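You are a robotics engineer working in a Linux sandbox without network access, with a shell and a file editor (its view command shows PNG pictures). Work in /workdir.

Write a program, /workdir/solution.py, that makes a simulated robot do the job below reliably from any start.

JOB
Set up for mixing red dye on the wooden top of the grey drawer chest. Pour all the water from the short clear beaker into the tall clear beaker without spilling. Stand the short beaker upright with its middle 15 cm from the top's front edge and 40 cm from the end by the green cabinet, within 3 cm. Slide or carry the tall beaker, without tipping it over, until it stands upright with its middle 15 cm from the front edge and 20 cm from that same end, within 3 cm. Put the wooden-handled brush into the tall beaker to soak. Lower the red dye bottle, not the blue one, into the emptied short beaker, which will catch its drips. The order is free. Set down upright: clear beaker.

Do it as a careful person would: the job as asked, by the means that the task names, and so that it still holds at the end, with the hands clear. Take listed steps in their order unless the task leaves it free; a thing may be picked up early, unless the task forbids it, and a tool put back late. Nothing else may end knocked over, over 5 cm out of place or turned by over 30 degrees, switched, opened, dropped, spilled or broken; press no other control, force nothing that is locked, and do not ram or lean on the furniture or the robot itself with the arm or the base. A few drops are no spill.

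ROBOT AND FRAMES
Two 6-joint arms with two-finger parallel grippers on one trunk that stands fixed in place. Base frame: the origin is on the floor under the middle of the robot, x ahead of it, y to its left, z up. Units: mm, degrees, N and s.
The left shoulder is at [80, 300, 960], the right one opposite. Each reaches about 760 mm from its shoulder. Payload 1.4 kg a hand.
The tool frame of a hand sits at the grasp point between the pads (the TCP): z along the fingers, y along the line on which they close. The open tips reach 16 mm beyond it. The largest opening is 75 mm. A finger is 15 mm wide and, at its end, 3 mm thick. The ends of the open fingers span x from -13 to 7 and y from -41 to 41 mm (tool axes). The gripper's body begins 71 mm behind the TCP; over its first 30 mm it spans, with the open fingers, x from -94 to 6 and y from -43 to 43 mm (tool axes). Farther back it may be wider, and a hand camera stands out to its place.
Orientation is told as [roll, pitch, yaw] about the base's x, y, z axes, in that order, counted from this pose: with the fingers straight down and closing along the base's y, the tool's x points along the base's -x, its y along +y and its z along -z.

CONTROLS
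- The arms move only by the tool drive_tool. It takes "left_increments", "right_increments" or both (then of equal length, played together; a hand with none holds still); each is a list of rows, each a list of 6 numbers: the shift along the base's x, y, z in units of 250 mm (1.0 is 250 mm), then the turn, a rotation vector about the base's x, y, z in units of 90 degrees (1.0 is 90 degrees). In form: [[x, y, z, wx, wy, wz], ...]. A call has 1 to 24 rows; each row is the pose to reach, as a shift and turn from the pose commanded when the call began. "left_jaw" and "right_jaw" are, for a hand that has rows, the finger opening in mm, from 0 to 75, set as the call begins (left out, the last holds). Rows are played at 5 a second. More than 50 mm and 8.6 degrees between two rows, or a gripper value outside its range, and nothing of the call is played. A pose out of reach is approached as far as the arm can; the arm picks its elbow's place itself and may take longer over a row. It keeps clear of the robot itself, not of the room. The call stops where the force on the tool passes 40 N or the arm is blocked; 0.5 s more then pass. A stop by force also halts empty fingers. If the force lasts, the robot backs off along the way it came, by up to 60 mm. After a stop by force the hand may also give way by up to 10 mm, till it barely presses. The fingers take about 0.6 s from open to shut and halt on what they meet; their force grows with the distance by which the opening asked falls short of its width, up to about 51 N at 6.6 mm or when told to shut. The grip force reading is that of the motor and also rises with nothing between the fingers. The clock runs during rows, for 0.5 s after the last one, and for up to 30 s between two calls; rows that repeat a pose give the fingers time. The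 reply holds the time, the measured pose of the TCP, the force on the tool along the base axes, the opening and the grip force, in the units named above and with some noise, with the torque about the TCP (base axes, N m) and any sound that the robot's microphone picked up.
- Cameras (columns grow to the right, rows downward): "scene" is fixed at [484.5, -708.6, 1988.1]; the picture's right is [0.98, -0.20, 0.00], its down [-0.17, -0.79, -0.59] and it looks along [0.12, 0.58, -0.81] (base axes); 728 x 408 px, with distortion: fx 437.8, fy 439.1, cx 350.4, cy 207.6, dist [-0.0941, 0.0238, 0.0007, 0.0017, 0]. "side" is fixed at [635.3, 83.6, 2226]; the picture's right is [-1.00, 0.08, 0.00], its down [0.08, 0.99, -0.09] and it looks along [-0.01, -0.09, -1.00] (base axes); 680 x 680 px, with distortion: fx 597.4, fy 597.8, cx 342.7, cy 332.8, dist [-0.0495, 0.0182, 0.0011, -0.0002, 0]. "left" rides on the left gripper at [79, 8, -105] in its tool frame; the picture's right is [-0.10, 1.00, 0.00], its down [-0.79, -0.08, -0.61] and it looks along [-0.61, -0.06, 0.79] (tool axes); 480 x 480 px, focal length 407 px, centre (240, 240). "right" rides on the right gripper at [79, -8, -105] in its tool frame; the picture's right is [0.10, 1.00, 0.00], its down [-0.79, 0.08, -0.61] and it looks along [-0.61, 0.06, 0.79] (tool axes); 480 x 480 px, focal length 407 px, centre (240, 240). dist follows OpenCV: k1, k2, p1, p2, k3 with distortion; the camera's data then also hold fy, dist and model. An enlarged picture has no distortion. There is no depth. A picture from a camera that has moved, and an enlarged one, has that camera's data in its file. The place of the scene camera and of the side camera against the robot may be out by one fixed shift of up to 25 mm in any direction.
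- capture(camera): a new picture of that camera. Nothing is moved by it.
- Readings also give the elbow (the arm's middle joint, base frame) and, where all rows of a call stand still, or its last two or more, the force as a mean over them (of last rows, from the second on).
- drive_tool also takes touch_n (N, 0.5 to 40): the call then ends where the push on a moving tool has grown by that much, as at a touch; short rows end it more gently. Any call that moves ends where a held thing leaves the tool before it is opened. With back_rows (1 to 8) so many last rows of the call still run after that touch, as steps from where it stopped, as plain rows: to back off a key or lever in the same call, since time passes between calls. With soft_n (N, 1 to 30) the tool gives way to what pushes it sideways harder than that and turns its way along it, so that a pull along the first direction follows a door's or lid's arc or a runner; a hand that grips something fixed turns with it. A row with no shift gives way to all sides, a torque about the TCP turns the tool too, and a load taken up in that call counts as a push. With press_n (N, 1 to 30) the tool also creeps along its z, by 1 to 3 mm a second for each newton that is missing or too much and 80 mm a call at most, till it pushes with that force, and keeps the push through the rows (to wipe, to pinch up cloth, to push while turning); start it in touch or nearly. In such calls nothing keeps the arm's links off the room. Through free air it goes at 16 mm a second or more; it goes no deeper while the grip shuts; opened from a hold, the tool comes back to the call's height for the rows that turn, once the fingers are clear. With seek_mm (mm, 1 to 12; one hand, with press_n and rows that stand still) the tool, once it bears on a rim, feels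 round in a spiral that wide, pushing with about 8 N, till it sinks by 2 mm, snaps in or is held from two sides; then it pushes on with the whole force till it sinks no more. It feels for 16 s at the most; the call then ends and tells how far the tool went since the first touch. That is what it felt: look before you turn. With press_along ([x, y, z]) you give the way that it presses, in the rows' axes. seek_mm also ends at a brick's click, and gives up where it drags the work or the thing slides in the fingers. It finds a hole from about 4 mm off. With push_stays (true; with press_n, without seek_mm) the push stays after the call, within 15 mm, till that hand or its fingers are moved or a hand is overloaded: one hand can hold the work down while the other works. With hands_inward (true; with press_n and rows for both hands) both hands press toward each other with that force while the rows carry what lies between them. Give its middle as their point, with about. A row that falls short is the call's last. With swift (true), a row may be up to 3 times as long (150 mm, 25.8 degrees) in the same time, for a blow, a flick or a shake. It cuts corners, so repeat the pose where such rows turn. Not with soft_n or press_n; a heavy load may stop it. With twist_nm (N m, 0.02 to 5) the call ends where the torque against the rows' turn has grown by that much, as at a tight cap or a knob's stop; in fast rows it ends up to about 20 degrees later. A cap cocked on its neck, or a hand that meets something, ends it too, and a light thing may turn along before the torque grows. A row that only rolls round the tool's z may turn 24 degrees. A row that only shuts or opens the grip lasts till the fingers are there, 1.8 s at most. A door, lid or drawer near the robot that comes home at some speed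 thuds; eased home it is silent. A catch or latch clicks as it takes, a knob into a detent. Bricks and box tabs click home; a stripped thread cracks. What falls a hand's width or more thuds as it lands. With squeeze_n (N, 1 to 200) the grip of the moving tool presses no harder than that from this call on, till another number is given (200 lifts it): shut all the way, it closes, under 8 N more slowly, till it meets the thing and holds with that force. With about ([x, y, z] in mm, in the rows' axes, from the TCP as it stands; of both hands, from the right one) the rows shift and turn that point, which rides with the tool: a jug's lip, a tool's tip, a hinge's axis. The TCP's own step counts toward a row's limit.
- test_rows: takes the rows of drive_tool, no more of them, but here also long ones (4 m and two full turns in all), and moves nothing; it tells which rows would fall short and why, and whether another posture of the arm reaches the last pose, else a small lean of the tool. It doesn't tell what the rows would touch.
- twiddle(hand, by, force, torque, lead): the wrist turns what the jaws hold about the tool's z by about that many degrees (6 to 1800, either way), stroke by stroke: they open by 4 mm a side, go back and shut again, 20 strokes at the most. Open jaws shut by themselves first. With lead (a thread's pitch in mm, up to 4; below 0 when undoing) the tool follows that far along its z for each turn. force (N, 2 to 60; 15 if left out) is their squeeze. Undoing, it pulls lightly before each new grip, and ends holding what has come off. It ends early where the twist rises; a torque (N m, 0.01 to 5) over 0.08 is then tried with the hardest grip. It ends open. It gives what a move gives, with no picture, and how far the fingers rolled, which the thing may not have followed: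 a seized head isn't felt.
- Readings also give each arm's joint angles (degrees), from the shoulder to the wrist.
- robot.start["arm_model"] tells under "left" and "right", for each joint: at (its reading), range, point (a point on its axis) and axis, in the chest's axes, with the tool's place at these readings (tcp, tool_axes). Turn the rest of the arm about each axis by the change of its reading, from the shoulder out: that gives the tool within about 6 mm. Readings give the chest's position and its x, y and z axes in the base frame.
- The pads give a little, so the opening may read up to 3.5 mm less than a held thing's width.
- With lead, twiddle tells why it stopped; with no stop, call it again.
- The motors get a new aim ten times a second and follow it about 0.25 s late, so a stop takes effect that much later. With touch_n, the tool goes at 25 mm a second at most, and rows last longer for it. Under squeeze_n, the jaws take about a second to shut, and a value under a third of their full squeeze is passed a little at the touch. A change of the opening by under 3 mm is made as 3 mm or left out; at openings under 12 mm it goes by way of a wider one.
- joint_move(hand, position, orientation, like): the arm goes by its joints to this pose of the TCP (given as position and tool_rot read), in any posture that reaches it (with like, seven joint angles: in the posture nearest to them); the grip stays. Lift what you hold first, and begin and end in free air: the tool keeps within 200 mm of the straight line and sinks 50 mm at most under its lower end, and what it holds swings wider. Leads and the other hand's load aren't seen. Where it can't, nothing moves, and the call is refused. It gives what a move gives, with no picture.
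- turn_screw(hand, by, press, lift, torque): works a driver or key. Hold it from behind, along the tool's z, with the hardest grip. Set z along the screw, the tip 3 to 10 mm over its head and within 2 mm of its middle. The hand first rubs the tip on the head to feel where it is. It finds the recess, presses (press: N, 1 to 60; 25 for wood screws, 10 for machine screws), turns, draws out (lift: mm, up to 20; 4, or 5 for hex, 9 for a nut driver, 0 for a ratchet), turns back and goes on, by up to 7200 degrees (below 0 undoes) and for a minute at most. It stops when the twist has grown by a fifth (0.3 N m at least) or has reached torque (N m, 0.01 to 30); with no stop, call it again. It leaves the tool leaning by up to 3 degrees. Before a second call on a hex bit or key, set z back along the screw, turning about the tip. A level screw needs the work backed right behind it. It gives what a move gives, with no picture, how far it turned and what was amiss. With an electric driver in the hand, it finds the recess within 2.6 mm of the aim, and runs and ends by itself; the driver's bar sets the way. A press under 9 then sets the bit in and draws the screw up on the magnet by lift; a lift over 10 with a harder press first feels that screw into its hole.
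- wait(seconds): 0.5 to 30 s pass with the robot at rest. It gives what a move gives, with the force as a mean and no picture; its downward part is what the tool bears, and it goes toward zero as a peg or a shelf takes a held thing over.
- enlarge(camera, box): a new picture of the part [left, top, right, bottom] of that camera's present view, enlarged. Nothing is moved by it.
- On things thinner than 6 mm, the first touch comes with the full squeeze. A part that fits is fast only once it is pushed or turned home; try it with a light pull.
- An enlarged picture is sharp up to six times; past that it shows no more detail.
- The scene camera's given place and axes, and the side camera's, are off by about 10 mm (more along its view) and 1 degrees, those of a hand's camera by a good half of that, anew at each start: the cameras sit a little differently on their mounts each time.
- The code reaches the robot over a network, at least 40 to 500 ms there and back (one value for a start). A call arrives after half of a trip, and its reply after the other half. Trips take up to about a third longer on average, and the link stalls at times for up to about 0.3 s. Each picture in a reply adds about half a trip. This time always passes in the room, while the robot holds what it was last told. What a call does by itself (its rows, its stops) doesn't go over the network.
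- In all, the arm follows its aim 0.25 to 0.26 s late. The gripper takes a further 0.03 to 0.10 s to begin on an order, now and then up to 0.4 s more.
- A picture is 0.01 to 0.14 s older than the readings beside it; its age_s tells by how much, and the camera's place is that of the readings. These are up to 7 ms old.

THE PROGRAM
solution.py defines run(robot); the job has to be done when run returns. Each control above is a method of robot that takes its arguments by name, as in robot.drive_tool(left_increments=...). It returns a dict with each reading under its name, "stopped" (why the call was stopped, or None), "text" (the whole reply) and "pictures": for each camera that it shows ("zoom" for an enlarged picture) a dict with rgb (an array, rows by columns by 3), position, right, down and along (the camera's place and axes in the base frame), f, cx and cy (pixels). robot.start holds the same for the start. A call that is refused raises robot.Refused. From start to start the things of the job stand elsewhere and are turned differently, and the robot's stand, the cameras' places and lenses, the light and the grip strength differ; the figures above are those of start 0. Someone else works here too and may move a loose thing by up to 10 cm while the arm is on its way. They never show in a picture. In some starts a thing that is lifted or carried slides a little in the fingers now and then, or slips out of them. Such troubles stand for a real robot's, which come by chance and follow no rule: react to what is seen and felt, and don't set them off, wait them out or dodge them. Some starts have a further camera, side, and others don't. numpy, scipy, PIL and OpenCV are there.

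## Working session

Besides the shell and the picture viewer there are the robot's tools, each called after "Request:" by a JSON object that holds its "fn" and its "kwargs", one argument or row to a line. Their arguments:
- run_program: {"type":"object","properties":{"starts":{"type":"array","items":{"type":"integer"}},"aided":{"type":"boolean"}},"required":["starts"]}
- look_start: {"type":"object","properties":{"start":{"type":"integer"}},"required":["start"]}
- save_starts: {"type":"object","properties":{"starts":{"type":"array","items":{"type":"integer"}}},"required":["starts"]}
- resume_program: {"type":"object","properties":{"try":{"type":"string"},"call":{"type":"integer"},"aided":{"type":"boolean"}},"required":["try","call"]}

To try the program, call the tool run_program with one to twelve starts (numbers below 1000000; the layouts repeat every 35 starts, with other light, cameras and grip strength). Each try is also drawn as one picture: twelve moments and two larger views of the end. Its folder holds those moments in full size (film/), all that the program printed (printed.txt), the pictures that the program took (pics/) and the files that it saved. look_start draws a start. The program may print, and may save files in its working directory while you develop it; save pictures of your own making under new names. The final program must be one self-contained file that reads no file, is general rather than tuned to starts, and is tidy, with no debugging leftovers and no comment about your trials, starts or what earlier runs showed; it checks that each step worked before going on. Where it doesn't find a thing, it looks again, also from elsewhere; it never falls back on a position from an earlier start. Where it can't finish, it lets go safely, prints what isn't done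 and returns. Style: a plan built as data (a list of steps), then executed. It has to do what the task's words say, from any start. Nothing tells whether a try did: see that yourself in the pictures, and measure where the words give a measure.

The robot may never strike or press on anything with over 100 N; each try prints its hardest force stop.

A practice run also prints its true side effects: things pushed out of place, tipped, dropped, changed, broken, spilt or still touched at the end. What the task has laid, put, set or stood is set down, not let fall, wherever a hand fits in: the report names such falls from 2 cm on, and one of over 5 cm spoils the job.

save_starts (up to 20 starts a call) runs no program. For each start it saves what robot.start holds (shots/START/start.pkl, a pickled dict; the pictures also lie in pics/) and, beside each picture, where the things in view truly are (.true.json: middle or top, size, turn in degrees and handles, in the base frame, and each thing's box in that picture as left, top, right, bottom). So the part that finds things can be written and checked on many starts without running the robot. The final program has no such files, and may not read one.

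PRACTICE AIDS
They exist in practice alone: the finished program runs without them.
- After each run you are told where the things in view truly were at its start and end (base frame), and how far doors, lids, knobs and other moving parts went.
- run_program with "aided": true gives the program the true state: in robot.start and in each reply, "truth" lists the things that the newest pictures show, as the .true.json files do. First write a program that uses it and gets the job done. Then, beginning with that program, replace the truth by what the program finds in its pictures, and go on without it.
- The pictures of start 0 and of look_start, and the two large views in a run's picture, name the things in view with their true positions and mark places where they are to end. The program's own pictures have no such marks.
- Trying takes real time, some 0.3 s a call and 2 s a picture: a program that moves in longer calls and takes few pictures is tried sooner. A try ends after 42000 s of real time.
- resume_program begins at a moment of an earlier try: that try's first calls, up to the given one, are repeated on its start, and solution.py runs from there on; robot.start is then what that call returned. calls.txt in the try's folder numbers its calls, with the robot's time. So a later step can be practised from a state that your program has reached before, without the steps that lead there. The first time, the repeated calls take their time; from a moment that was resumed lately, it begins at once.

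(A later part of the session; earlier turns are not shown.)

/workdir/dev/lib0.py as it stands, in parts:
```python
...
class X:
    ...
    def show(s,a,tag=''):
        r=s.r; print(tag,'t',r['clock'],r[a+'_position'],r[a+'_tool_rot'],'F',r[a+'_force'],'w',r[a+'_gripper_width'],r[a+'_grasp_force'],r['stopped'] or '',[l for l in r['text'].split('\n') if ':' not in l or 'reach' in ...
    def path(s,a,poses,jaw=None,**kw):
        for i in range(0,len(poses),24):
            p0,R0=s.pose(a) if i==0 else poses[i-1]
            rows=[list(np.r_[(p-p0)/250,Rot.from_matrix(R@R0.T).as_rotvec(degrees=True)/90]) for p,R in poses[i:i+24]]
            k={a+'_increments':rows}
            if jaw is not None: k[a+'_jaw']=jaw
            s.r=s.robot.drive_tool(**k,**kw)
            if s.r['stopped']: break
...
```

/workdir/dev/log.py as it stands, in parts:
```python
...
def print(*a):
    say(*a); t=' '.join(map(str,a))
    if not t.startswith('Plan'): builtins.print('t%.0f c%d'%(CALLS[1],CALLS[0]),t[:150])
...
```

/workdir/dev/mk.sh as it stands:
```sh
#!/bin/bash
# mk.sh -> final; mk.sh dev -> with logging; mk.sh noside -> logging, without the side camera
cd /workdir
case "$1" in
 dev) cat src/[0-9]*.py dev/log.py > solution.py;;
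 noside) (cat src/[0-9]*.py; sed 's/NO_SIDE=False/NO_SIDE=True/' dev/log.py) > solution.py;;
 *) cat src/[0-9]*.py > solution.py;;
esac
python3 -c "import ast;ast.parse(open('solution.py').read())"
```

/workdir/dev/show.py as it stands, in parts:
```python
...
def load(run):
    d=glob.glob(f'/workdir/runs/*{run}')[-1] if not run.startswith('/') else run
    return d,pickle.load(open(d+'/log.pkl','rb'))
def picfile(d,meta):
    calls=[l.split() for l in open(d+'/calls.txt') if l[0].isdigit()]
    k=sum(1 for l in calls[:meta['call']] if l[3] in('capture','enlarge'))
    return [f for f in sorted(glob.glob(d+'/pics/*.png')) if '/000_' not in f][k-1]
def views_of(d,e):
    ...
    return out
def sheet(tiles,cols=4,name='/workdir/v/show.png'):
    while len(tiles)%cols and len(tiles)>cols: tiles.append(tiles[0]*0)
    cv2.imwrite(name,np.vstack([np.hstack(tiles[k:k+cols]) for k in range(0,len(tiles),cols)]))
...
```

Request:
{"fn": "run_program", "kwargs": {
  "starts": [400,401,402,403,404,405,406,407,408,409,410,411]
}}

```text
start 400: the program ran to its end; ended at 372 s after 229 calls; force stops 0; side effects: none; picture: runs/022_start400/film.png
truly, at the start (base frame, mm): rinse beaker middle [532.0, 197.0, 970.0], turned 28.0 degrees; measuring beaker middle [479.0, 37.0, 995.0], turned -87.0 degrees; pattern chest top top [626.0, 105.0, 920.0], turned -92.0 degrees; cement brush middle [370.0, 211.0, 928.0], turned -89.0 degrees; dye bottle middle [743.0, 286.0, 985.0], turned 84.0 degrees; counter pattern middle [463.0, -287.0, 921.0], turned -92.0 degrees; pattern chest size thirty-five drawer middle [518.0, 109.0, 799.0], slid to 0.0 (shut 0.0, open 437.0); pattern chest size thirty-six drawer middle [518.0, 109.0, 692.0], slid to 0.0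 (shut 0.0, open 437.0)
truly, at the end (base frame, mm): rinse beaker middle [470.0, 239.0, 970.0], turned 25.0 degrees; measuring beaker middle [470.0, 433.0, 995.0], turned -39.0 degrees; pattern chest top top [626.0, 105.0, 920.0], turned -92.0 degrees; cement brush middle [474.0, 442.0, 1018.0], turned 14.0 degrees; dye bottle middle [472.0, 236.0, 989.0], turned 72.0 degrees; counter pattern middle [463.0, -287.0, 921.0], turned -92.0 degrees; pattern chest size thirty-five drawer middle [518.0, 109.0, 799.0], slid to 0.0 (shut 0.0, open 437.0); pattern chest size thirty-six drawer middle [518.0, 109.0, 692.0], slid to 0.0 (shut 0.0, open 437.0)
truly, parts that move: pattern chest size thirty-five drawer slides from 0 (shut) to 437 (open) mm: 0 at the start, 0 to 0 on the way, 0 at the end; pattern chest size thirty-six drawer slides from 0 (shut) to 437 (open) mm: 0 at the start, 0 to 0 on the way, 0 at the end; pattern chest size thirty-seven drawer slides from 0 (shut) to 437 (open) mm: 0 at the start, 0 to 0 on the way, 0 at the end
Plan: stand the tall beaker at its place; pour the water and stand the short beaker at its place; put the brush into the tall beaker; put the red bottle into the short beaker
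Setback: the tall beaker is no longer where it stood
Plan: stand the tall beaker at its place; pour the water and stand the short beaker at its place; put the brush into the tall beaker; put the red bottle into the short beaker
All is done.

start 401: the program ran to its end; ended at 247 s after 117 calls; force stops 0; side effects: measuring beaker tipped; picture: runs/022_start401/film.png
truly, at the start (base frame, mm): rinse beaker middle [568.0, 70.0, 970.0], turned 95.0 degrees; measuring beaker middle [544.0, -116.0, 995.0], turned 75.0 degrees; pattern chest top top [667.0, -61.0, 920.0], turned -85.0 degrees; cement brush middle [366.0, 148.0, 928.0], turned 106.0 degrees; dye bottle middle [475.0, 141.0, 985.0], turned -168.0 degrees; counter pattern middle [500.0, -378.0, 921.0], turned -85.0 degrees; pattern chest size thirty-five drawer middle [559.0, -71.0, 799.0], slid to 0.0 (shut 0.0, open 437.0); pattern chest size thirty-six drawer middle [559.0, -71.0, 692.0], slid to 0.0 (shut 0.0, open 437.0)
truly, at the end (base frame, mm): rinse beaker middle [571.0, 76.0, 970.0], turned 88.0 degrees; measuring beaker middle [610.0, 164.0, 966.0], turned 91.0 degrees; pattern chest top top [667.0, -61.0, 920.0], turned -85.0 degrees; cement brush middle [366.0, 148.0, 928.0], turned 106.0 degrees; dye bottle middle [405.0, 363.0, 985.0], turned -133.0 degrees; counter pattern middle [500.0, -378.0, 921.0], turned -85.0 degrees; dye bottle middle [691.0, 383.0, 985.0], turned 95.0 degrees; pattern chest size thirty-five drawer middle [559.0, -71.0, 799.0], slid to 0.0 (shut 0.0, open 437.0)
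truly, parts that move: pattern chest size thirty-five drawer slides from 0 (shut) to 437 (open) mm: 0 at the start, 0 to 0 on the way, 0 at the end; pattern chest size thirty-six drawer slides from 0 (shut) to 437 (open) mm: 0 at the start, 0 to 0 on the way, 0 at the end
Plan: set the red bottle aside; stand the tall beaker at its place; pour the water and stand the short beaker at its place; put the red bottle into the short beaker; put the brush into the tall beaker
Setback: stopped in row 1 (left hand): the held thing left the tool; the commanded pose is now the measured one
The tall beaker is nowhere to be seen.
Not done: stand the tall beaker at its place; pour the water and stand the short beaker at its place; put the red bottle into the short beaker; put the brush into the tall beaker

start 402: the program ran to its end; ended at 380 s after 239 calls; force stops 0; side effects: none; picture: runs/022_start402/film.png
truly, at the start (base frame, mm): rinse beaker middle [640.0, 214.0, 970.0], turned -144.0 degrees; measuring beaker middle [649.0, 2.0, 995.0], turned -27.0 degrees; pattern chest top top [668.0, 168.0, 920.0], turned -83.0 degrees; cement brush middle [383.0, 194.0, 928.0], turned -103.0 degrees; dye bottle middle [649.0, 360.0, 985.0], turned -24.0 degrees; counter pattern middle [571.0, -254.0, 921.0], turned -83.0 degrees
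truly, at the end (base frame, mm): rinse beaker middle [493.0, 275.0, 970.0], turned -141.0 degrees; measuring beaker middle [464.0, 479.0, 995.0], turned 27.0 degrees; pattern chest top top [668.0, 168.0, 920.0], turned -83.0 degrees; cement brush middle [470.0, 479.0, 1018.0], turned 17.0 degrees; dye bottle middle [497.0, 273.0, 989.0], turned -22.0 degrees; counter pattern middle [571.0, -254.0, 921.0], turned -83.0 degrees; pattern chest size thirty-five drawer middle [561.0, 155.0, 799.0], slid to 0.0 (shut 0.0, open 437.0)
truly, parts that move: pattern chest size thirty-five drawer slides from 0 (shut) to 437 (open) mm: 0 at the start, 0 to 0 on the way, 0 at the end; pattern chest size thirty-six drawer slides from 0 (shut) to 437 (open) mm: 0 at the start, 0 to 0 on the way, 0 at the end; pattern chest size thirty-seven drawer slides from 0 (shut) to 437 (open) mm: 0 at the start, 0 to 0 on the way, 0 at the end
Plan: stand the tall beaker at its place; pour the water and stand the short beaker at its place; put the red bottle into the short beaker; put the brush into the tall beaker
All is done.

start 403: the program ran to its end; ended at 567 s after 364 calls; force stops 0; side effects: none; picture: runs/022_start403/film.png
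truly, at the start (base frame, mm): rinse beaker middle [600.0, -27.0, 970.0], turned -148.0 degrees; measuring beaker middle [651.0, -305.0, 995.0], turned 2.0 degrees; pattern chest top top [665.0, -94.0, 920.0], turned -88.0 degrees; cement brush middle [429.0, -90.0, 928.0], turned 173.0 degrees; dye bottle middle [680.0, 287.0, 985.0], turned -149.0 degrees; counter pattern middle [529.0, -458.0, 921.0], turned -88.0 degrees; pattern chest size thirty-five drawer middle [558.0, -97.0, 799.0], slid to 0.0 (shut 0.0, open 437.0); pattern chest size thirty-six drawer middle [558.0, -97.0, 692.0], slid to 0.0 (shut 0.0, open 437.0)
truly, at the end (base frame, mm): rinse beaker middle [497.0, 29.0, 970.0], turned -123.0 degrees; measuring beaker middle [485.0, 229.0, 995.0], turned 76.0 degrees; pattern chest top top [665.0, -94.0, 920.0], turned -88.0 degrees; cement brush middle [480.0, 221.0, 1012.0], turned 47.0 degrees; dye bottle middle [500.0, 26.0, 989.0], turned -164.0 degrees; counter pattern middle [529.0, -458.0, 921.0], turned -88.0 degrees; pattern chest size thirty-five drawer middle [558.0, -97.0, 799.0], slid to 0.0 (shut 0.0, open 437.0)
truly, parts that move: pattern chest size thirty-five drawer slides from 0 (shut) to 437 (open) mm: 0 at the start, 0 to 0 on the way, 0 at the end; pattern chest size thirty-six drawer slides from 0 (shut) to 437 (open) mm: 0 at the start, 0 to 0 on the way, 0 at the end; pattern chest size thirty-seven drawer slides from 0 (shut) to 437 (open) mm: 0 at the start, 0 to 0 on the way, 0 at the end
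Plan: set the tall beaker aside; stand the tall beaker at its place; pour the water and stand the short beaker at its place; put the red bottle into the short beaker; put the brush into the tall beaker
Setback: the brush met the rim of the tall beaker
Plan: put the brush into the tall beaker
All is done.

start 404: the program ran to its end; ended at 532 s after 312 calls; force stops 0; side effects: none; picture: runs/022_start404/film.png
truly, at the start (base frame, mm): rinse beaker middle [509.0, -544.0, 970.0], turned 34.0 degrees; measuring beaker middle [392.0, -699.0, 995.0], turned -52.0 degrees; pattern chest top top [497.0, -658.0, 920.0], turned -132.0 degrees; cement brush middle [456.0, -322.0, 928.0], turned -132.0 degrees; dye bottle middle [695.0, -522.0, 985.0], turned -115.0 degrees; pattern chest size thirty-five drawer middle [416.0, -586.0, 799.0], slid to 0.0 (shut 0.0, open 437.0); vamp pattern middle [577.0, -479.0, 780.0], turned -139.0 degrees; pattern chest size thirty-six drawer middle [416.0, -586.0, 692.0], slid to 0.0 (shut 0.0, open 437.0)
truly, at the end (base frame, mm): rinse beaker middle [470.0, -449.0, 970.0], turned 38.0 degrees; measuring beaker middle [595.0, -297.0, 995.0], turned -4.0 degrees; pattern chest top top [497.0, -658.0, 920.0], turned -132.0 degrees; cement brush middle [603.0, -301.0, 1018.0], turned 177.0 degrees; dye bottle middle [471.0, -454.0, 989.0], turned -135.0 degrees; pattern chest size thirty-five drawer middle [416.0, -586.0, 799.0], slid to 0.0 (shut 0.0, open 437.0)
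truly, parts that move: pattern chest size thirty-five drawer slides from 0 (shut) to 437 (open) mm: 0 at the start, 0 to 0 on the way, 0 at the end; pattern chest size thirty-six drawer slides from 0 (shut) to 437 (open) mm: 0 at the start, 0 to 0 on the way, 0 at the end; pattern chest size thirty-seven drawer slides from 0 (shut) to 437 (open) mm: 0 at the start, 0 to 0 on the way, 0 at the end
Plan: set the brush aside; stand the tall beaker at its place; pour the water and stand the short beaker at its place; put the red bottle into the short beaker; put the brush into the tall beaker
Setback: the tall beaker did not end at its place
Plan: pour the water and stand the short beaker at its place; stand the tall beaker at its place; put the red bottle into the short beaker; put the brush into the tall beaker
All is done.

start 405: the program ran to its end; ended at 491 s after 280 calls; force stops 0; side effects: none; picture: runs/022_start405/film.png
truly, at the start (base frame, mm): rinse beaker middle [607.0, 241.0, 970.0], turned 178.0 degrees; measuring beaker middle [706.0, 36.0, 995.0], turned 140.0 degrees; pattern chest top top [847.0, 163.0, 920.0], turned -51.0 degrees; cement brush middle [434.0, 220.0, 928.0], turned -71.0 degrees; dye bottle middle [612.0, 443.0, 985.0], turned -54.0 degrees; dye bottle middle [626.0, 549.0, 985.0], turned 129.0 degrees
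truly, at the end (base frame, mm): rinse beaker middle [632.0, 158.0, 970.0], turned 154.0 degrees; measuring beaker middle [516.0, 312.0, 995.0], turned 152.0 degrees; pattern chest top top [847.0, 163.0, 920.0], turned -51.0 degrees; cement brush middle [497.0, 305.0, 1016.0], turned -1.0 degrees; dye bottle middle [636.0, 156.0, 989.0], turned -64.0 degrees; dye bottle middle [626.0, 549.0, 985.0], turned 129.0 degrees
truly, parts that move: pattern chest size thirty-five drawer slides from 0 (shut) to 437 (open) mm: 0 at the start, 0 to 0 on the way, 0 at the end; pattern chest size thirty-six drawer slides from 0 (shut) to 437 (open) mm: 0 at the start, 0 to 0 on the way, 0 at the end; pattern chest size thirty-seven drawer slides from 0 (shut) to 437 (open) mm: 0 at the start, 0 to 0 on the way, 0 at the end
Plan: stand the tall beaker at its place; pour the water and stand the short beaker at its place; put the red bottle into the short beaker; put the brush into the tall beaker
Setback: the fingers missed the tall beaker
Plan: stand the tall beaker at its place; pour the water and stand the short beaker at its place; put the red bottle into the short beaker; put the brush into the tall beaker
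All is done.

start 406: the program ran to its end; ended at 354 s after 220 calls; force stops 0; side effects: none; picture: runs/022_start406/film.png
truly, at the start (base frame, mm): rinse beaker middle [592.0, -442.0, 970.0], turned -91.0 degrees; measuring beaker middle [584.0, -622.0, 995.0], turned 174.0 degrees; pattern chest top top [654.0, -621.0, 920.0], turned -93.0 degrees; cement brush middle [416.0, -249.0, 928.0], turned -101.0 degrees; dye bottle middle [709.0, -128.0, 985.0], turned -50.0 degrees; pattern chest size thirty-five drawer middle [546.0, -614.0, 799.0], slid to 0.0 (shut 0.0, open 437.0)
truly, at the end (base frame, mm): rinse beaker middle [490.0, -481.0, 970.0], turned -100.0 degrees; measuring beaker middle [507.0, -281.0, 995.0], turned -171.0 degrees; pattern chest top top [654.0, -621.0, 920.0], turned -93.0 degrees; cement brush middle [512.0, -281.0, 1018.0], turned -1.0 degrees; dye bottle middle [494.0, -484.0, 989.0], turned -73.0 degrees
truly, parts that move: pattern chest size thirty-five drawer slides from 0 (shut) to 437 (open) mm: 0 at the start, 0 to 0 on the way, 0 at the end; pattern chest size thirty-six drawer slides from 0 (shut) to 437 (open) mm: 0 at the start, 0 to 0 on the way, 0 at the end; pattern chest size thirty-seven drawer slides from 0 (shut) to 437 (open) mm: 0 at the start, 0 to 0 on the way, 0 at the end; findings cabinet laces drawer slides from 0 (shut) to 250 (open) mm: 0 at the start, 0 to 0 on the way, 0 at the end; findings cabinet bobbins drawer slides from 0 (shut) to 250 (open) mm: 0 at the start, 0 to 0 on the way, 0 at the end
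Plan: stand the tall beaker at its place; pour the water and stand the short beaker at its place; put the red bottle into the short beaker; put the brush into the tall beaker
All is done.

start 407: the program ran to its end; ended at 521 s after 308 calls; force stops 0; side effects: none; picture: runs/022_start407/film.png
truly, at the start (base frame, mm): rinse beaker middle [632.0, -106.0, 970.0], turned -1.0 degrees; measuring beaker middle [603.0, -226.0, 995.0], turned -164.0 degrees; pattern chest top top [685.0, -227.0, 920.0], turned -85.0 degrees; cement brush middle [414.0, -161.0, 928.0], turned -96.0 degrees; dye bottle middle [644.0, 141.0, 985.0], turned -105.0 degrees; pattern chest size thirty-five drawer middle [577.0, -237.0, 799.0], slid to 0.0 (shut 0.0, open 437.0); pattern chest size thirty-six drawer middle [577.0, -237.0, 692.0], slid to 0.0 (shut 0.0, open 437.0); findings cabinet laces drawer middle [654.0, 688.0, 981.0], slid to 0.0 (shut 0.0, open 250.0); pattern chest size thirty-seven drawer middle [577.0, -237.0, 585.0], slid to 0.0 (shut 0.0, open 437.0); findings cabinet elastics drawer middle [654.0, 688.0, 781.0], slid to 0.0 (shut 0.0, open 250.0)
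truly, at the end (base frame, mm): rinse beaker middle [526.0, -119.0, 970.0], turned 10.0 degrees; measuring beaker middle [486.0, 80.0, 995.0], turned -108.0 degrees; pattern chest top top [685.0, -227.0, 920.0], turned -85.0 degrees; cement brush middle [493.0, -86.0, 928.0], turned -127.0 degrees; dye bottle middle [525.0, -121.0, 989.0], turned -106.0 degrees; pattern chest size thirty-five drawer middle [577.0, -237.0, 799.0], slid to 0.0 (shut 0.0, open 437.0); counter pattern middle [571.0, -611.0, 921.0], turned -85.0 degrees
truly, parts that move: pattern chest size thirty-five drawer slides from 0 (shut) to 437 (open) mm: 0 at the start, 0 to 0 on the way, 0 at the end; pattern chest size thirty-six drawer slides from 0 (shut) to 437 (open) mm: 0 at the start, 0 to 0 on the way, 0 at the end; findings cabinet laces drawer slides from 0 (shut) to 250 (open) mm: 0 at the start, 0 to 0 on the way, 0 at the end; pattern chest size thirty-seven drawer slides from 0 (shut) to 437 (open) mm: 0 at the start, 0 to 0 on the way, 0 at the end; findings cabinet elastics drawer slides from 0 (shut) to 250 (open) mm: 0 at the start, 0 to 0 on the way, 0 at the end; findings cabinet bobbins drawer slides from 0 (shut) to 250 (open) mm: 0 at the start, 0 to 0 on the way, 0 at the end
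Plan: pour the water and stand the short beaker at its place; put the red bottle into the short beaker; stand the tall beaker at its place; put the brush into the tall beaker
Setback: the blue bottle is no longer where it stood
Plan: set the tall beaker aside; pour the water and stand the short beaker at its place; stand the tall beaker at its place; put the red bottle into the short beaker; put the brush into the tall beaker
Setback: the fingers missed the brush
Not done: put the brush into the tall beaker

start 408: the program ran to its end; ended at 527 s after 344 calls; force stops 0; side effects: none; picture: runs/022_start408/film.png
truly, at the start (base frame, mm): rinse beaker middle [585.0, 8.0, 970.0], turned -133.0 degrees; measuring beaker middle [572.0, -146.0, 995.0], turned -170.0 degrees; pattern chest top top [700.0, -27.0, 920.0], turned -86.0 degrees; cement brush middle [428.0, 45.0, 928.0], turned 88.0 degrees; dye bottle middle [636.0, 290.0, 985.0], turned 169.0 degrees; counter pattern middle [576.0, -387.0, 921.0], turned -86.0 degrees; pattern chest size thirty-five drawer middle [593.0, -34.0, 799.0], slid to 0.0 (shut 0.0, open 437.0); pattern chest size thirty-six drawer middle [593.0, -34.0, 692.0], slid to 0.0 (shut 0.0, open 437.0)
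truly, at the end (base frame, mm): rinse beaker middle [528.0, 88.0, 970.0], turned -126.0 degrees; measuring beaker middle [508.0, 288.0, 995.0], turned -144.0 degrees; pattern chest top top [700.0, -27.0, 920.0], turned -86.0 degrees; cement brush middle [513.0, 275.0, 1018.0], turned 108.0 degrees; dye bottle middle [532.0, 86.0, 989.0], turned -163.0 degrees; counter pattern middle [576.0, -387.0, 921.0], turned -86.0 degrees
truly, parts that move: pattern chest size thirty-five drawer slides from 0 (shut) to 437 (open) mm: 0 at the start, 0 to 0 on the way, 0 at the end; pattern chest size thirty-six drawer slides from 0 (shut) to 437 (open) mm: 0 at the start, 0 to 0 on the way, 0 at the end; pattern chest size thirty-seven drawer slides from 0 (shut) to 437 (open) mm: 0 at the start, 0 to 0 on the way, 0 at the end
Plan: set the tall beaker aside; set the red bottle aside; stand the tall beaker at its place; pour the water and stand the short beaker at its place; put the red bottle into the short beaker; put the brush into the tall beaker
Setback: stopped in row 2 (left hand): the held thing left the tool; the commanded pose is now the measured one
Plan: put the brush into the tall beaker; put the red bottle into the short beaker
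All is done.

start 409: the program ran to its end; ended at 454 s after 272 calls; force stops 0; side effects: none; picture: runs/022_start409/film.png
truly, at the start (base frame, mm): rinse beaker middle [563.0, -13.0, 970.0], turned 177.0 degrees; measuring beaker middle [598.0, -182.0, 995.0], turned -85.0 degrees; pattern chest top top [623.0, -104.0, 920.0], turned -89.0 degrees; cement brush middle [343.0, 113.0, 928.0], turned 92.0 degrees; dye bottle middle [666.0, 160.0, 985.0], turned -12.0 degrees; counter pattern middle [482.0, -376.0, 921.0], turned -89.0 degrees; dye bottle middle [721.0, 370.0, 985.0], turned 91.0 degrees
truly, at the end (base frame, mm): rinse beaker middle [455.0, 17.0, 970.0], turned 164.0 degrees; measuring beaker middle [445.0, 221.0, 995.0], turned -33.0 degrees; pattern chest top top [623.0, -104.0, 920.0], turned -89.0 degrees; cement brush middle [456.0, 220.0, 1018.0], turned 169.0 degrees; dye bottle middle [459.0, 14.0, 989.0], turned -47.0 degrees; counter pattern middle [482.0, -376.0, 921.0], turned -89.0 degrees; pattern chest size thirty-five drawer middle [515.0, -107.0, 799.0], slid to 0.0 (shut 0.0, open 437.0); pattern chest size thirty-six drawer middle [515.0, -107.0, 692.0], slid to 0.0 (shut 0.0, open 437.0)
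truly, parts that move: pattern chest size thirty-five drawer slides from 0 (shut) to 437 (open) mm: 0 at the start, 0 to 0 on the way, 0 at the end; pattern chest size thirty-six drawer slides from 0 (shut) to 437 (open) mm: 0 at the start, 0 to 0 on the way, 0 at the end; pattern chest size thirty-seven drawer slides from 0 (shut) to 437 (open) mm: 0 at the start, 0 to 0 on the way, 0 at the end
Plan: set the tall beaker aside; stand the tall beaker at its place; pour the water and stand the short beaker at its place; put the red bottle into the short beaker; put the brush into the tall beaker
All is done.

start 410: the program ran to its end; ended at 422 s after 232 calls; force stops 0; side effects: none; picture: runs/022_start410/film.png
truly, at the start (base frame, mm): rinse beaker middle [604.0, -61.0, 970.0], turned -14.0 degrees; measuring beaker middle [622.0, -221.0, 995.0], turned 91.0 degrees; pattern chest top top [642.0, -201.0, 920.0], turned -86.0 degrees; cement brush middle [368.0, 60.0, 928.0], turned -85.0 degrees; dye bottle middle [668.0, 199.0, 985.0], turned -81.0 degrees; counter pattern middle [513.0, -481.0, 921.0], turned -86.0 degrees; dye bottle middle [719.0, 275.0, 985.0], turned 94.0 degrees
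truly, at the end (base frame, mm): rinse beaker middle [467.0, -90.0, 970.0], turned -24.0 degrees; measuring beaker middle [454.0, 120.0, 995.0], turned 124.0 degrees; pattern chest top top [642.0, -201.0, 920.0], turned -86.0 degrees; cement brush middle [464.0, 117.0, 1018.0], turned 161.0 degrees; dye bottle middle [465.0, -94.0, 989.0], turned -128.0 degrees; counter pattern middle [513.0, -481.0, 921.0], turned -86.0 degrees; pattern chest size thirty-five drawer middle [535.0, -209.0, 799.0], slid to 0.0 (shut 0.0, open 437.0); dye bottle middle [719.0, 275.0, 985.0], turned 94.0 degrees
truly, parts that move: pattern chest size thirty-five drawer slides from 0 (shut) to 437 (open) mm: 0 at the start, 0 to 0 on the way, 0 at the end; pattern chest size thirty-six drawer slides from 0 (shut) to 437 (open) mm: 0 at the start, 0 to 0 on the way, 0 at the end
Plan: stand the tall beaker at its place; pour the water and stand the short beaker at its place; put the red bottle into the short beaker; put the brush into the tall beaker
All is done.

start 411: the program ran to its end; ended at 513 s after 309 calls; force stops 0; side effects: none; picture: runs/022_start411/film.png
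truly, at the start (base frame, mm): rinse beaker middle [662.0, 123.0, 970.0], turned 115.0 degrees; measuring beaker middle [619.0, -86.0, 995.0], turned 95.0 degrees; pattern chest top top [673.0, 31.0, 920.0], turned -95.0 degrees; cement brush middle [415.0, 33.0, 928.0], turned -155.0 degrees; dye bottle middle [674.0, 246.0, 985.0], turned 138.0 degrees; counter pattern middle [493.0, -360.0, 921.0], turned -95.0 degrees; pattern chest size thirty-five drawer middle [565.0, 39.0, 799.0], slid to 0.0 (shut 0.0, open 437.0)
truly, at the end (base frame, mm): rinse beaker middle [516.0, 168.0, 970.0], turned 128.0 degrees; measuring beaker middle [527.0, 371.0, 995.0], turned 150.0 degrees; pattern chest top top [673.0, 31.0, 920.0], turned -95.0 degrees; cement brush middle [533.0, 372.0, 1018.0], turned 9.0 degrees; dye bottle middle [521.0, 168.0, 989.0], turned 128.0 degrees; counter pattern middle [493.0, -360.0, 921.0], turned -95.0 degrees
truly, parts that move: pattern chest size thirty-five drawer slides from 0 (shut) to 437 (open) mm: 0 at the start, 0 to 0 on the way, 0 at the end; pattern chest size thirty-six drawer slides from 0 (shut) to 437 (open) mm: 0 at the start, 0 to 0 on the way, 0 at the end; pattern chest size thirty-seven drawer slides from 0 (shut) to 437 (open) mm: 0 at the start, 0 to 0 on the way, 0 at the end
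Plan: set the tall beaker aside; set the brush aside; stand the tall beaker at its place; pour the water and stand the short beaker at its place; put the red bottle into the short beaker; put the brush into the tall beaker
All is done.
```

View /workdir/runs/022_start401/film.png

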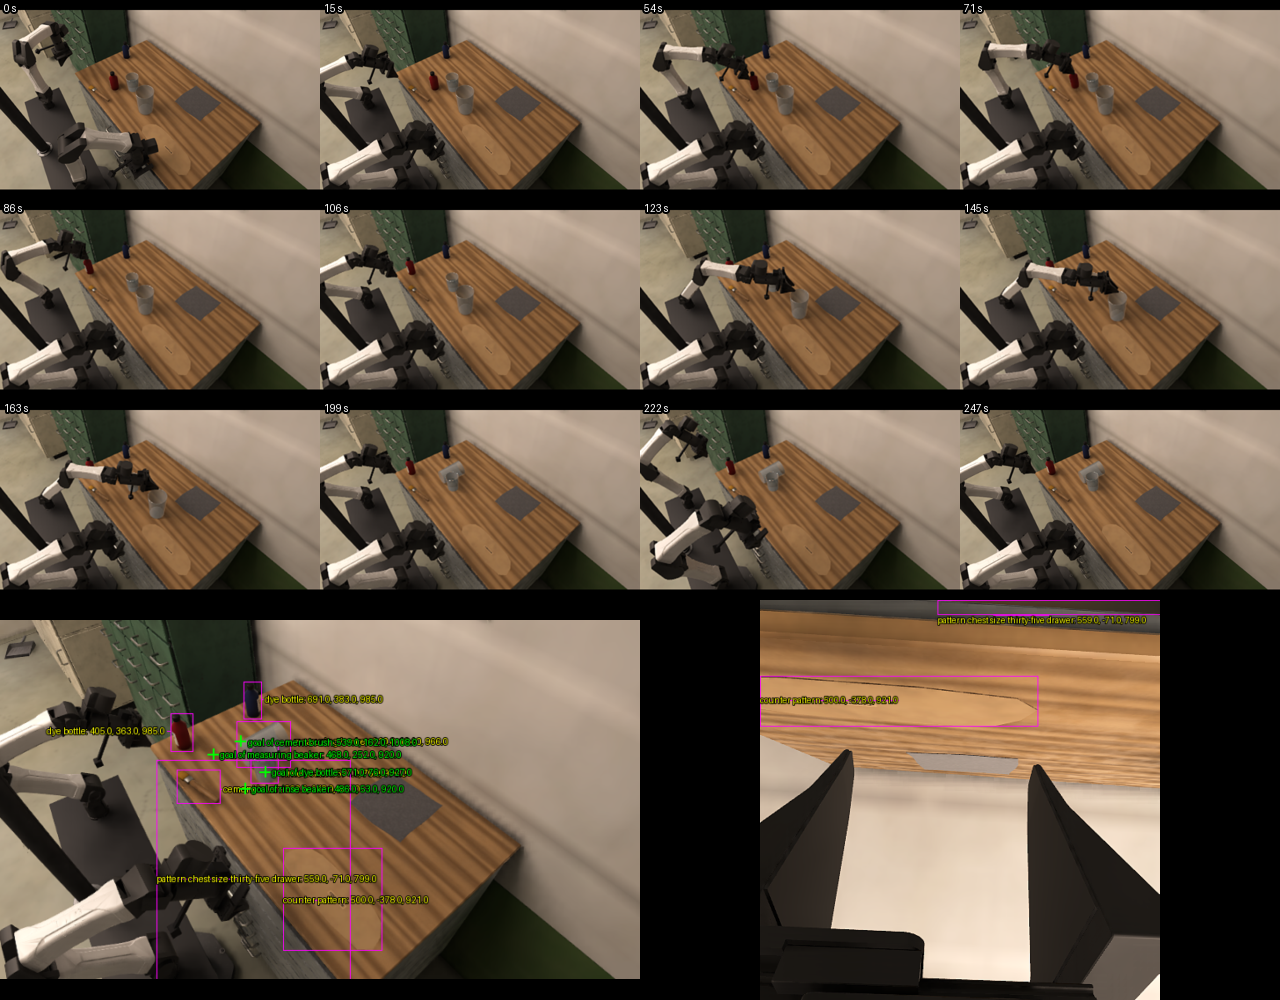

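View /workdir/runs/022_start407/film.png

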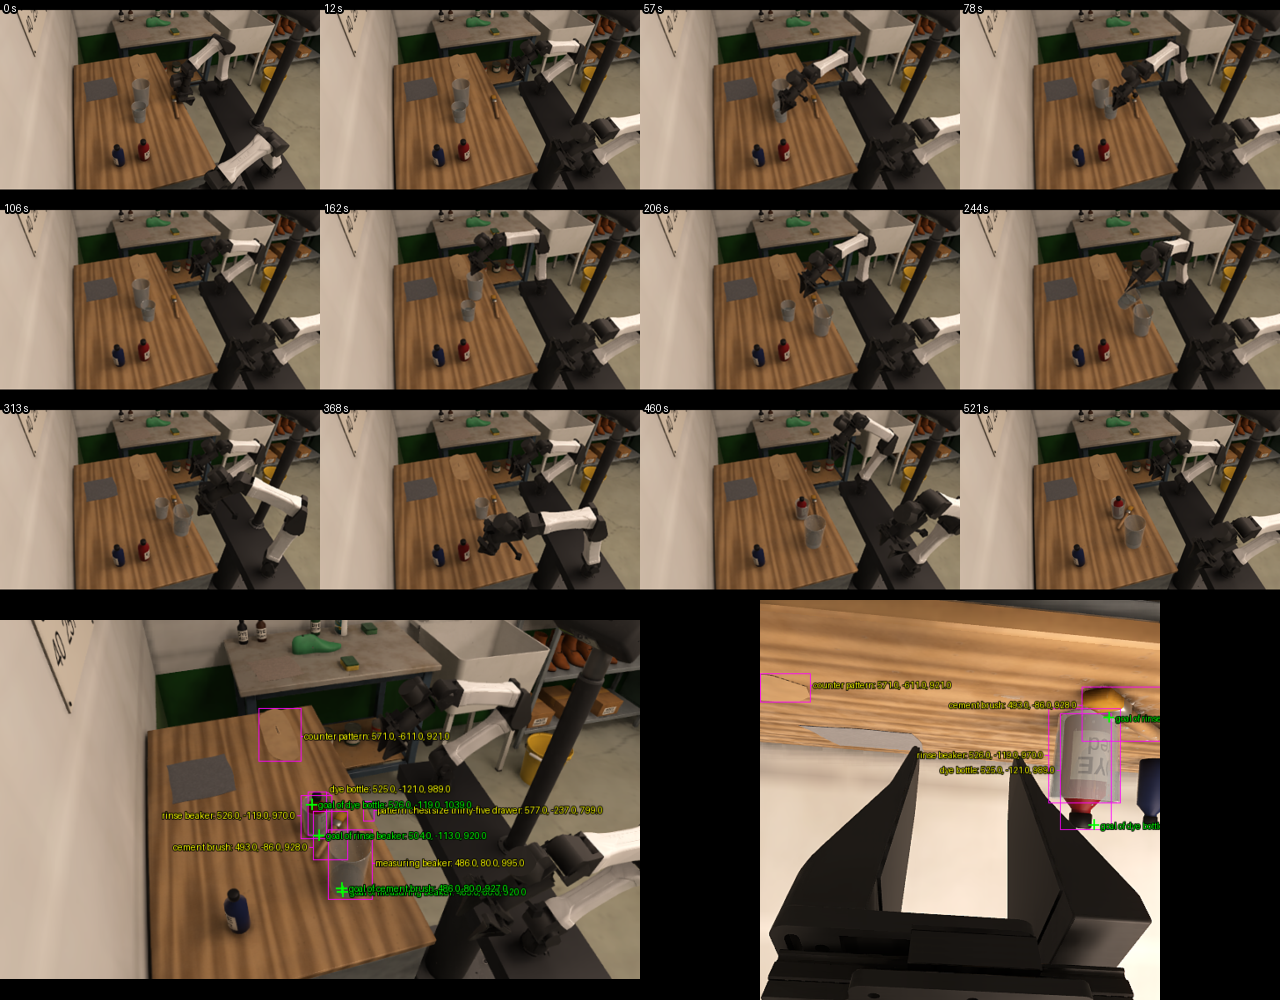

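```bash
cd /workdir; cp -r src src_022; ls runs/022_start401 runs/022_start401/pics | head -120 | tr '\n' ' '; sed -n '55,100p' runs/022_start401/calls.txt | cut -c1-260
```

```text
runs/022_start401: calls.txt film film.png pics printed.txt solution.py  runs/022_start401/pics: 000_left.json 000_left.png 000_right.json 000_right.png 000_scene.json 000_scene.png 000_side.json 000_side.png 002_left.json 002_left.png 005_left.json 005_left.png 007_right.json 007_right.png 010_right.json 010_right.png 011_scene.json 011_scene.png 012_side.json 012_side.png 013_zoom.json 013_zoom.png 014_zoom.json 014_zoom.png 017_zoom.json 017_zoom.png 018_zoom.json 018_zoom.png 019_left.json 019_left.png 023_left.json 023_left.png 028_left.json 028_left.png 034_left.json 034_left.png 035_zoom.json 035_zoom.png 037_zoom.json 037_zoom.png 041_left.json 041_left.png 042_zoom.json 042_zoom.png 043_zoom.json 043_zoom.png 060_zoom.json 060_zoom.png 061_zoom.json 061_zoom.png 064_zoom.json 064_zoom.png 065_zoom.json 065_zoom.png 066_left.json 066_left.png 070_left.json 070_left.png 092_left.json 092_left.png 096_left.json 096_left.png 097_zoom.json 097_zoom.png 099_zoom.json 099_zoom.png 106_left.json 106_left.png 107_zoom.json 107_zoom.png 108_zoom.json 108_zoom.png 114_zoom.json 114_zoom.png 115_zoom.json 115_zoom.png 118_zoom.json 118_zoom.png 119_zoom.json 119_zoom.png 123_zoom.json 123_zoom.png 124_zoom.json 124_zoom.png 125_left.json 125_left.png 126_right.json 126_right.png 130_zoom.json 130_zoom.png 131_zoom.json 131_zoom.png 132_left.json 132_left.png 133_right.json 133_right.png 136_zoom.json 136_zoom.png 138_zoom.json 138_zoom.png 139_left.json 139_left.png 140_right.json 140_right.png 55 124.0 s drive_tool
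56 124.4 s capture
57 127.8 s drive_tool
58 129.2 s drive_tool
59 131.4 s drive_tool
60 133.5 s drive_tool
61 135.0 s drive_tool
62 136.4 s drive_tool
63 137.7 s drive_tool
64 139.1 s drive_tool
65 140.4 s drive_tool
66 142.5 s drive_tool
67 144.8 s drive_tool
68 146.4 s drive_tool
69 147.7 s drive_tool
70 149.0 s drive_tool
71 150.3 s drive_tool
72 151.8 s drive_tool
73 153.9 s drive_tool
74 154.4 s capture
75 158.4 s drive_tool
76 159.7 s drive_tool
77 161.0 s drive_tool
78 161.6 s capture
79 162.9 s enlarge
80 163.6 s enlarge
81 170.0 s drive_tool
82 171.4 s drive_tool
83 176.9 s drive_tool
84 178.2 s drive_tool
85 179.6 s drive_tool
86 180.1 s capture
87 181.2 s enlarge
88 181.8 s enlarge
89 185.9 s drive_tool
90 186.7 s drive_tool
91 189.0 s drive_tool
92 190.4 s drive_tool
93 190.9 s enlarge
94 191.6 s enlarge
95 199.1 s drive_tool
96 199.6 s enlarge
97 200.2 s enlarge
98 207.4 s drive_tool
99 210.6 s drive_tool
100 211.0 s enlarge
```

```bash
cd /workdir; cat > dev/pics.py <<'E'
import sys,glob,cv2,numpy as np,os
size=int(os.environ.get('SZ',320)); tiles=[]
for a in sys.argv[1:]:
    if 'start' in a: d='/workdir/runs/'+a; continue
    lo,hi=(a.split('-')+[a])[:2] if '-' in a else (a,a)
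    for f in sorted(glob.glob(d+'/pics/*.png')):
        if int(lo)<=int(os.path.basename(f).split('_')[0])<=int(hi):
            im=cv2.imread(f); s=size/max(im.shape[:2]); im=cv2.resize(im,None,fx=s,fy=s,interpolation=cv2.INTER_AREA)[:size,:size]
            t=np.zeros((size,size,3),np.uint8); t[:im.shape[0],:im.shape[1]]=im; cv2.putText(t,os.path.basename(f)[:-4],(2,12),0,.45,(0,255,255),1); tiles.append(t)
cols=1300//size
while len(tiles)%cols: tiles.append(tiles[0]*0)
cv2.imwrite('/workdir/v/show.png',np.vstack([np.hstack(tiles[k:k+cols]) for k in range(0,len(tiles),cols)]))
E
python3 dev/pics.py 022_start401 65-115; cat runs/022_start401/pics/092_left.json; for k in 066 070 092 096 106; do python3 -c "
import json;d=json.load(open('runs/022_start401/pics/${k}_left.json'));print(d['position'],d['along'])"; done
```

```text
{"position": [505.9, -68.7, 1012.6], "right": [0.5162, 0.8512, 0.0944], "down": [-0.3947, 0.1386, 0.9083], "along": [0.7601, -0.5062, 0.4076], "f": 407.0, "cx": 240.0, "cy": 240.0, "age_s": 0.043}[430.4, 91.5, 1066.4] [0.4535, -0.8766, 0.161]
[484.9, -74.3, 1037.5] [0.7629, -0.4944, 0.4166]
[505.9, -68.7, 1012.6] [0.7601, -0.5062, 0.4076]
[507.7, -70.0, 1026.3] [0.7604, -0.5026, 0.4112]
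[374.1, 218.1, 1027.7] [0.8812, 0.0756, 0.4666]
```

View /workdir/v/show.png

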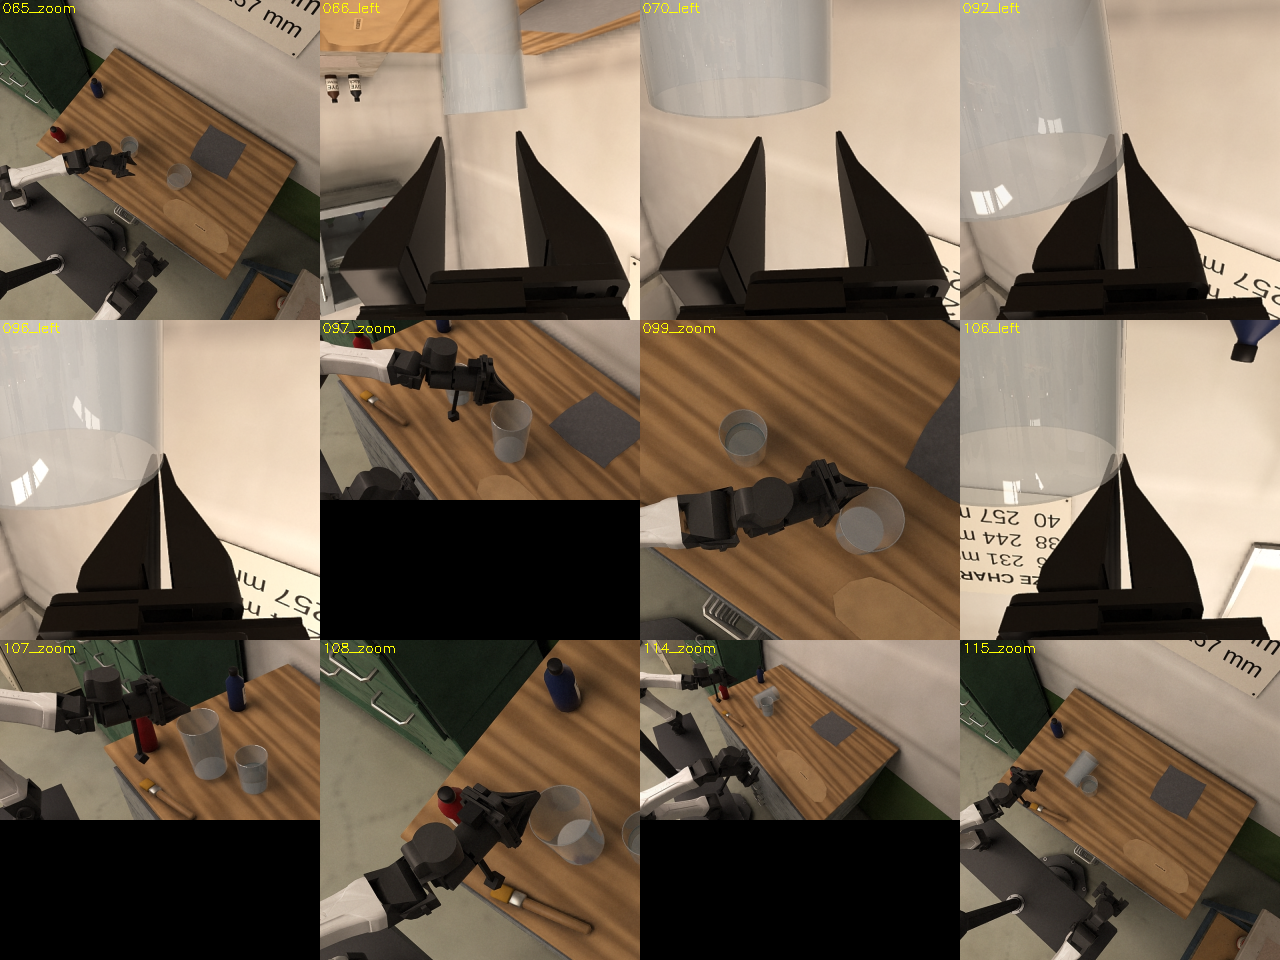

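```bash
cd /workdir; ls runs/022_start407/pics/*.png | xargs -n1 basename | tr '\n' ' ' | sed 's/.png//g'; echo; tail -62 runs/022_start407/calls.txt | tr '\n' ';'; python3 dev/pics.py 022_start407 $(ls runs/022_start407/pics/*.png | xargs -n1 basename | cut -d_ -f1 | tail -24 | head -20)
```

```text
000_left 000_right 000_scene 000_side 002_left 005_left 007_right 010_right 011_scene 012_side 013_zoom 014_zoom 017_zoom 018_zoom 019_right 023_right 031_right 036_right 037_zoom 038_zoom 046_right 047_zoom 048_zoom 050_zoom 051_zoom 057_right 058_zoom 059_zoom 074_zoom 075_zoom 078_zoom 079_zoom 082_zoom 083_zoom 084_right 087_right 093_right 096_right 097_zoom 098_zoom 110_right 111_zoom 112_zoom 126_zoom 127_zoom 130_zoom 131_zoom 132_right 135_right 142_right 146_right 147_zoom 148_zoom 154_right 155_zoom 156_zoom 161_right 162_zoom 163_zoom 168_right 174_right 178_right 185_right 186_zoom 187_zoom 200_zoom 201_zoom 204_zoom 205_zoom 206_left 209_left 214_left 218_left 219_zoom 220_zoom 223_left 224_zoom 225_zoom 239_zoom 240_zoom 243_zoom 244_zoom 245_left 248_left 252_left 256_left 257_zoom 258_zoom 269_left 270_zoom 271_zoom 298_zoom 299_zoom 302_zoom 303_zoom 304_left 305_right 309_zoom 310_zoom 311_left 312_right 316_zoom 317_zoom 318_right 321_right 333_zoom 334_zoom 336_zoom 337_zoom 341_zoom 342_zoom 
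247 415.3 s drive_tool;248 416.7 s drive_tool;249 418.1 s drive_tool;250 419.4 s drive_tool;251 420.8 s drive_tool;252 422.2 s drive_tool;253 423.4 s drive_tool;254 424.6 s drive_tool;255 425.7 s drive_tool;256 426.9 s drive_tool;257 428.1 s drive_tool;258 429.3 s drive_tool;259 430.4 s drive_tool;260 431.6 s drive_tool;261 433.4 s drive_tool;262 435.4 s drive_tool;263 436.4 s drive_tool;264 441.7 s drive_tool;265 441.8 s enlarge;266 441.9 s enlarge;267 448.4 s drive_tool;268 451.2 s drive_tool;269 451.3 s enlarge;270 451.4 s enlarge;271 452.8 s capture;272 453.9 s capture;273 457.4 s drive_tool;274 460.0 s drive_tool;275 460.1 s enlarge;276 460.2 s enlarge;277 461.5 s capture;278 462.2 s capture;279 464.8 s drive_tool;280 466.9 s drive_tool;281 471.6 s drive_tool;282 471.7 s enlarge;283 471.8 s enlarge;284 473.1 s capture;285 476.3 s drive_tool;286 477.2 s drive_tool;287 477.3 s capture;288 480.9 s drive_tool;289 481.8 s drive_tool;290 482.8 s drive_tool;291 483.8 s drive_tool;292 484.8 s drive_tool;293 486.7 s drive_tool;294 488.5 s drive_tool;295 490.9 s drive_tool;296 491.9 s drive_tool;297 494.1 s drive_tool;298 494.1 s enlarge;299 494.2 s enlarge;300 502.4 s drive_tool;301 502.5 s enlarge;302 502.6 s enlarge;303 509.3 s drive_tool;304 512.0 s drive_tool;305 512.1 s enlarge;306 512.2 s enlarge;307 517.0 s drive_tool;308 520.6 s drive_tool;
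```

View /workdir/v/show.png

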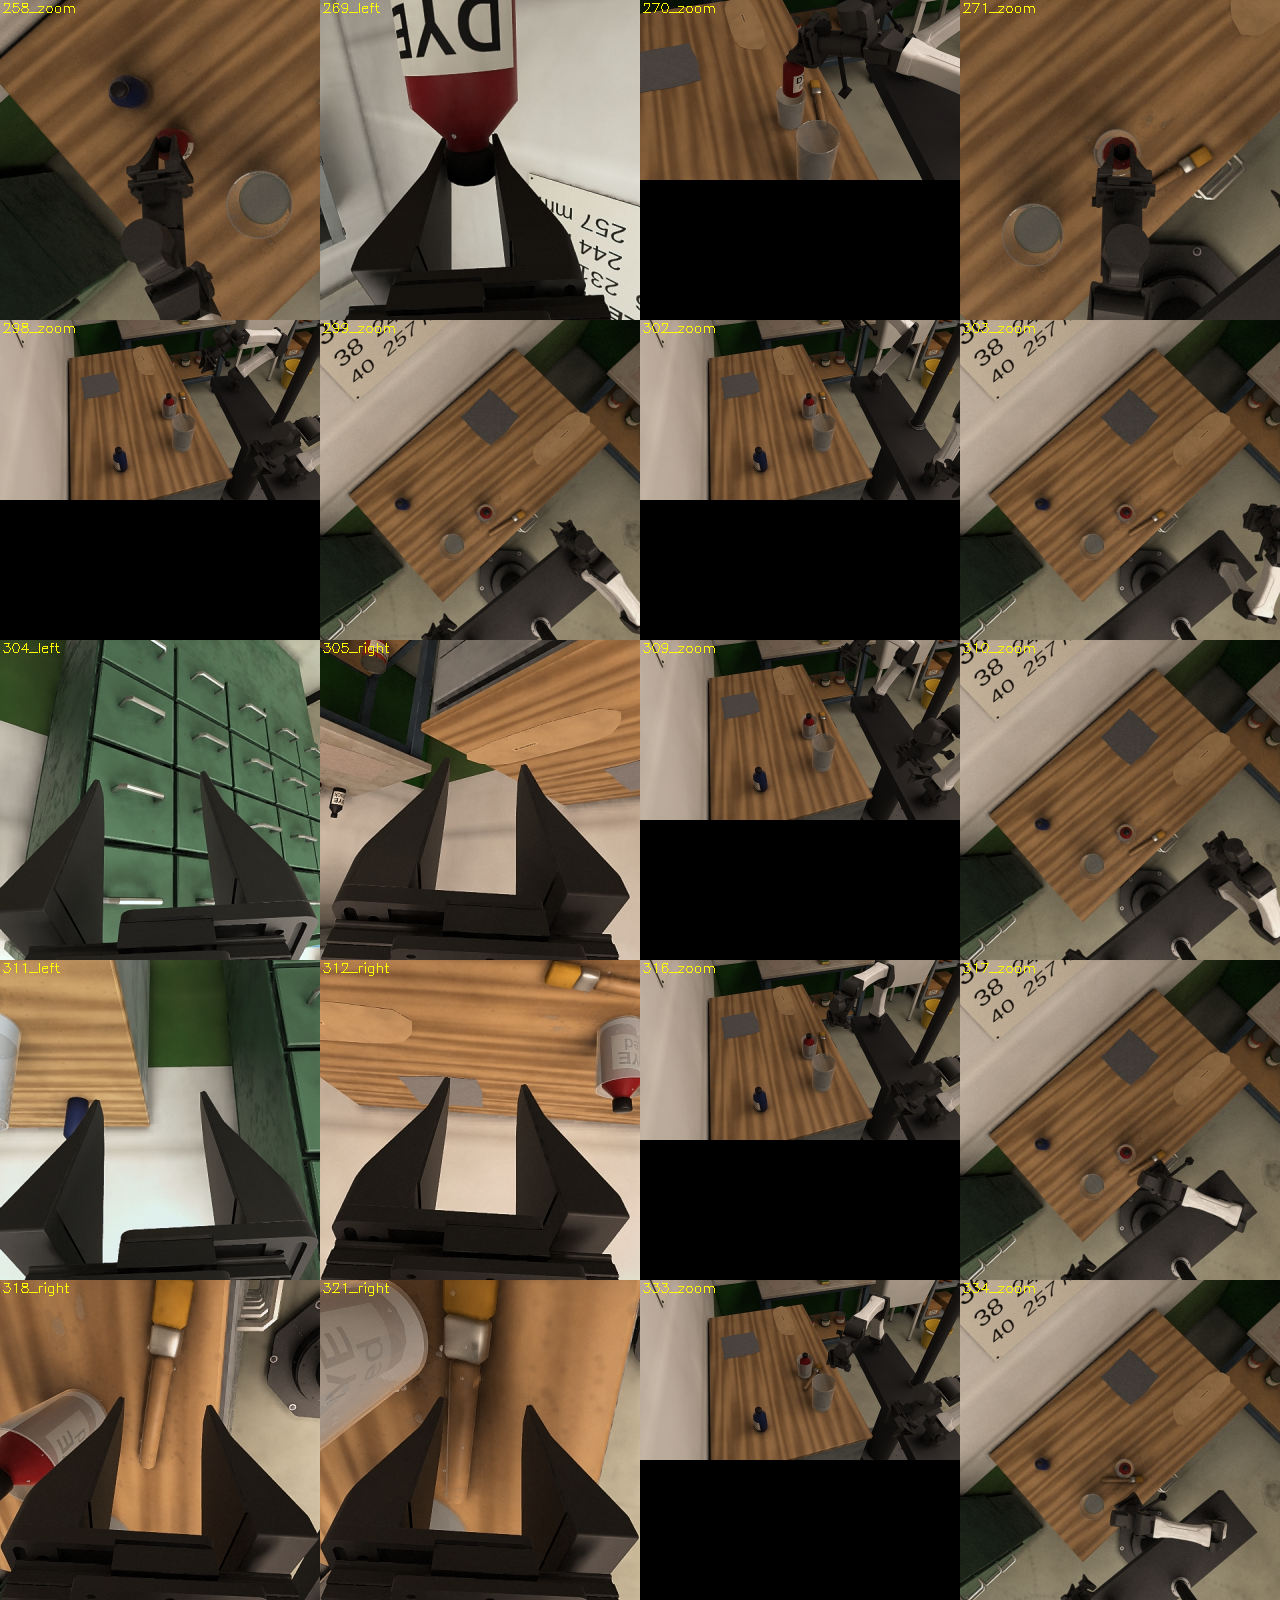

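```bash
cd /workdir; cp solution.py dev/final_022.py; dev/mk.sh dev
```

```text
(no output)
```

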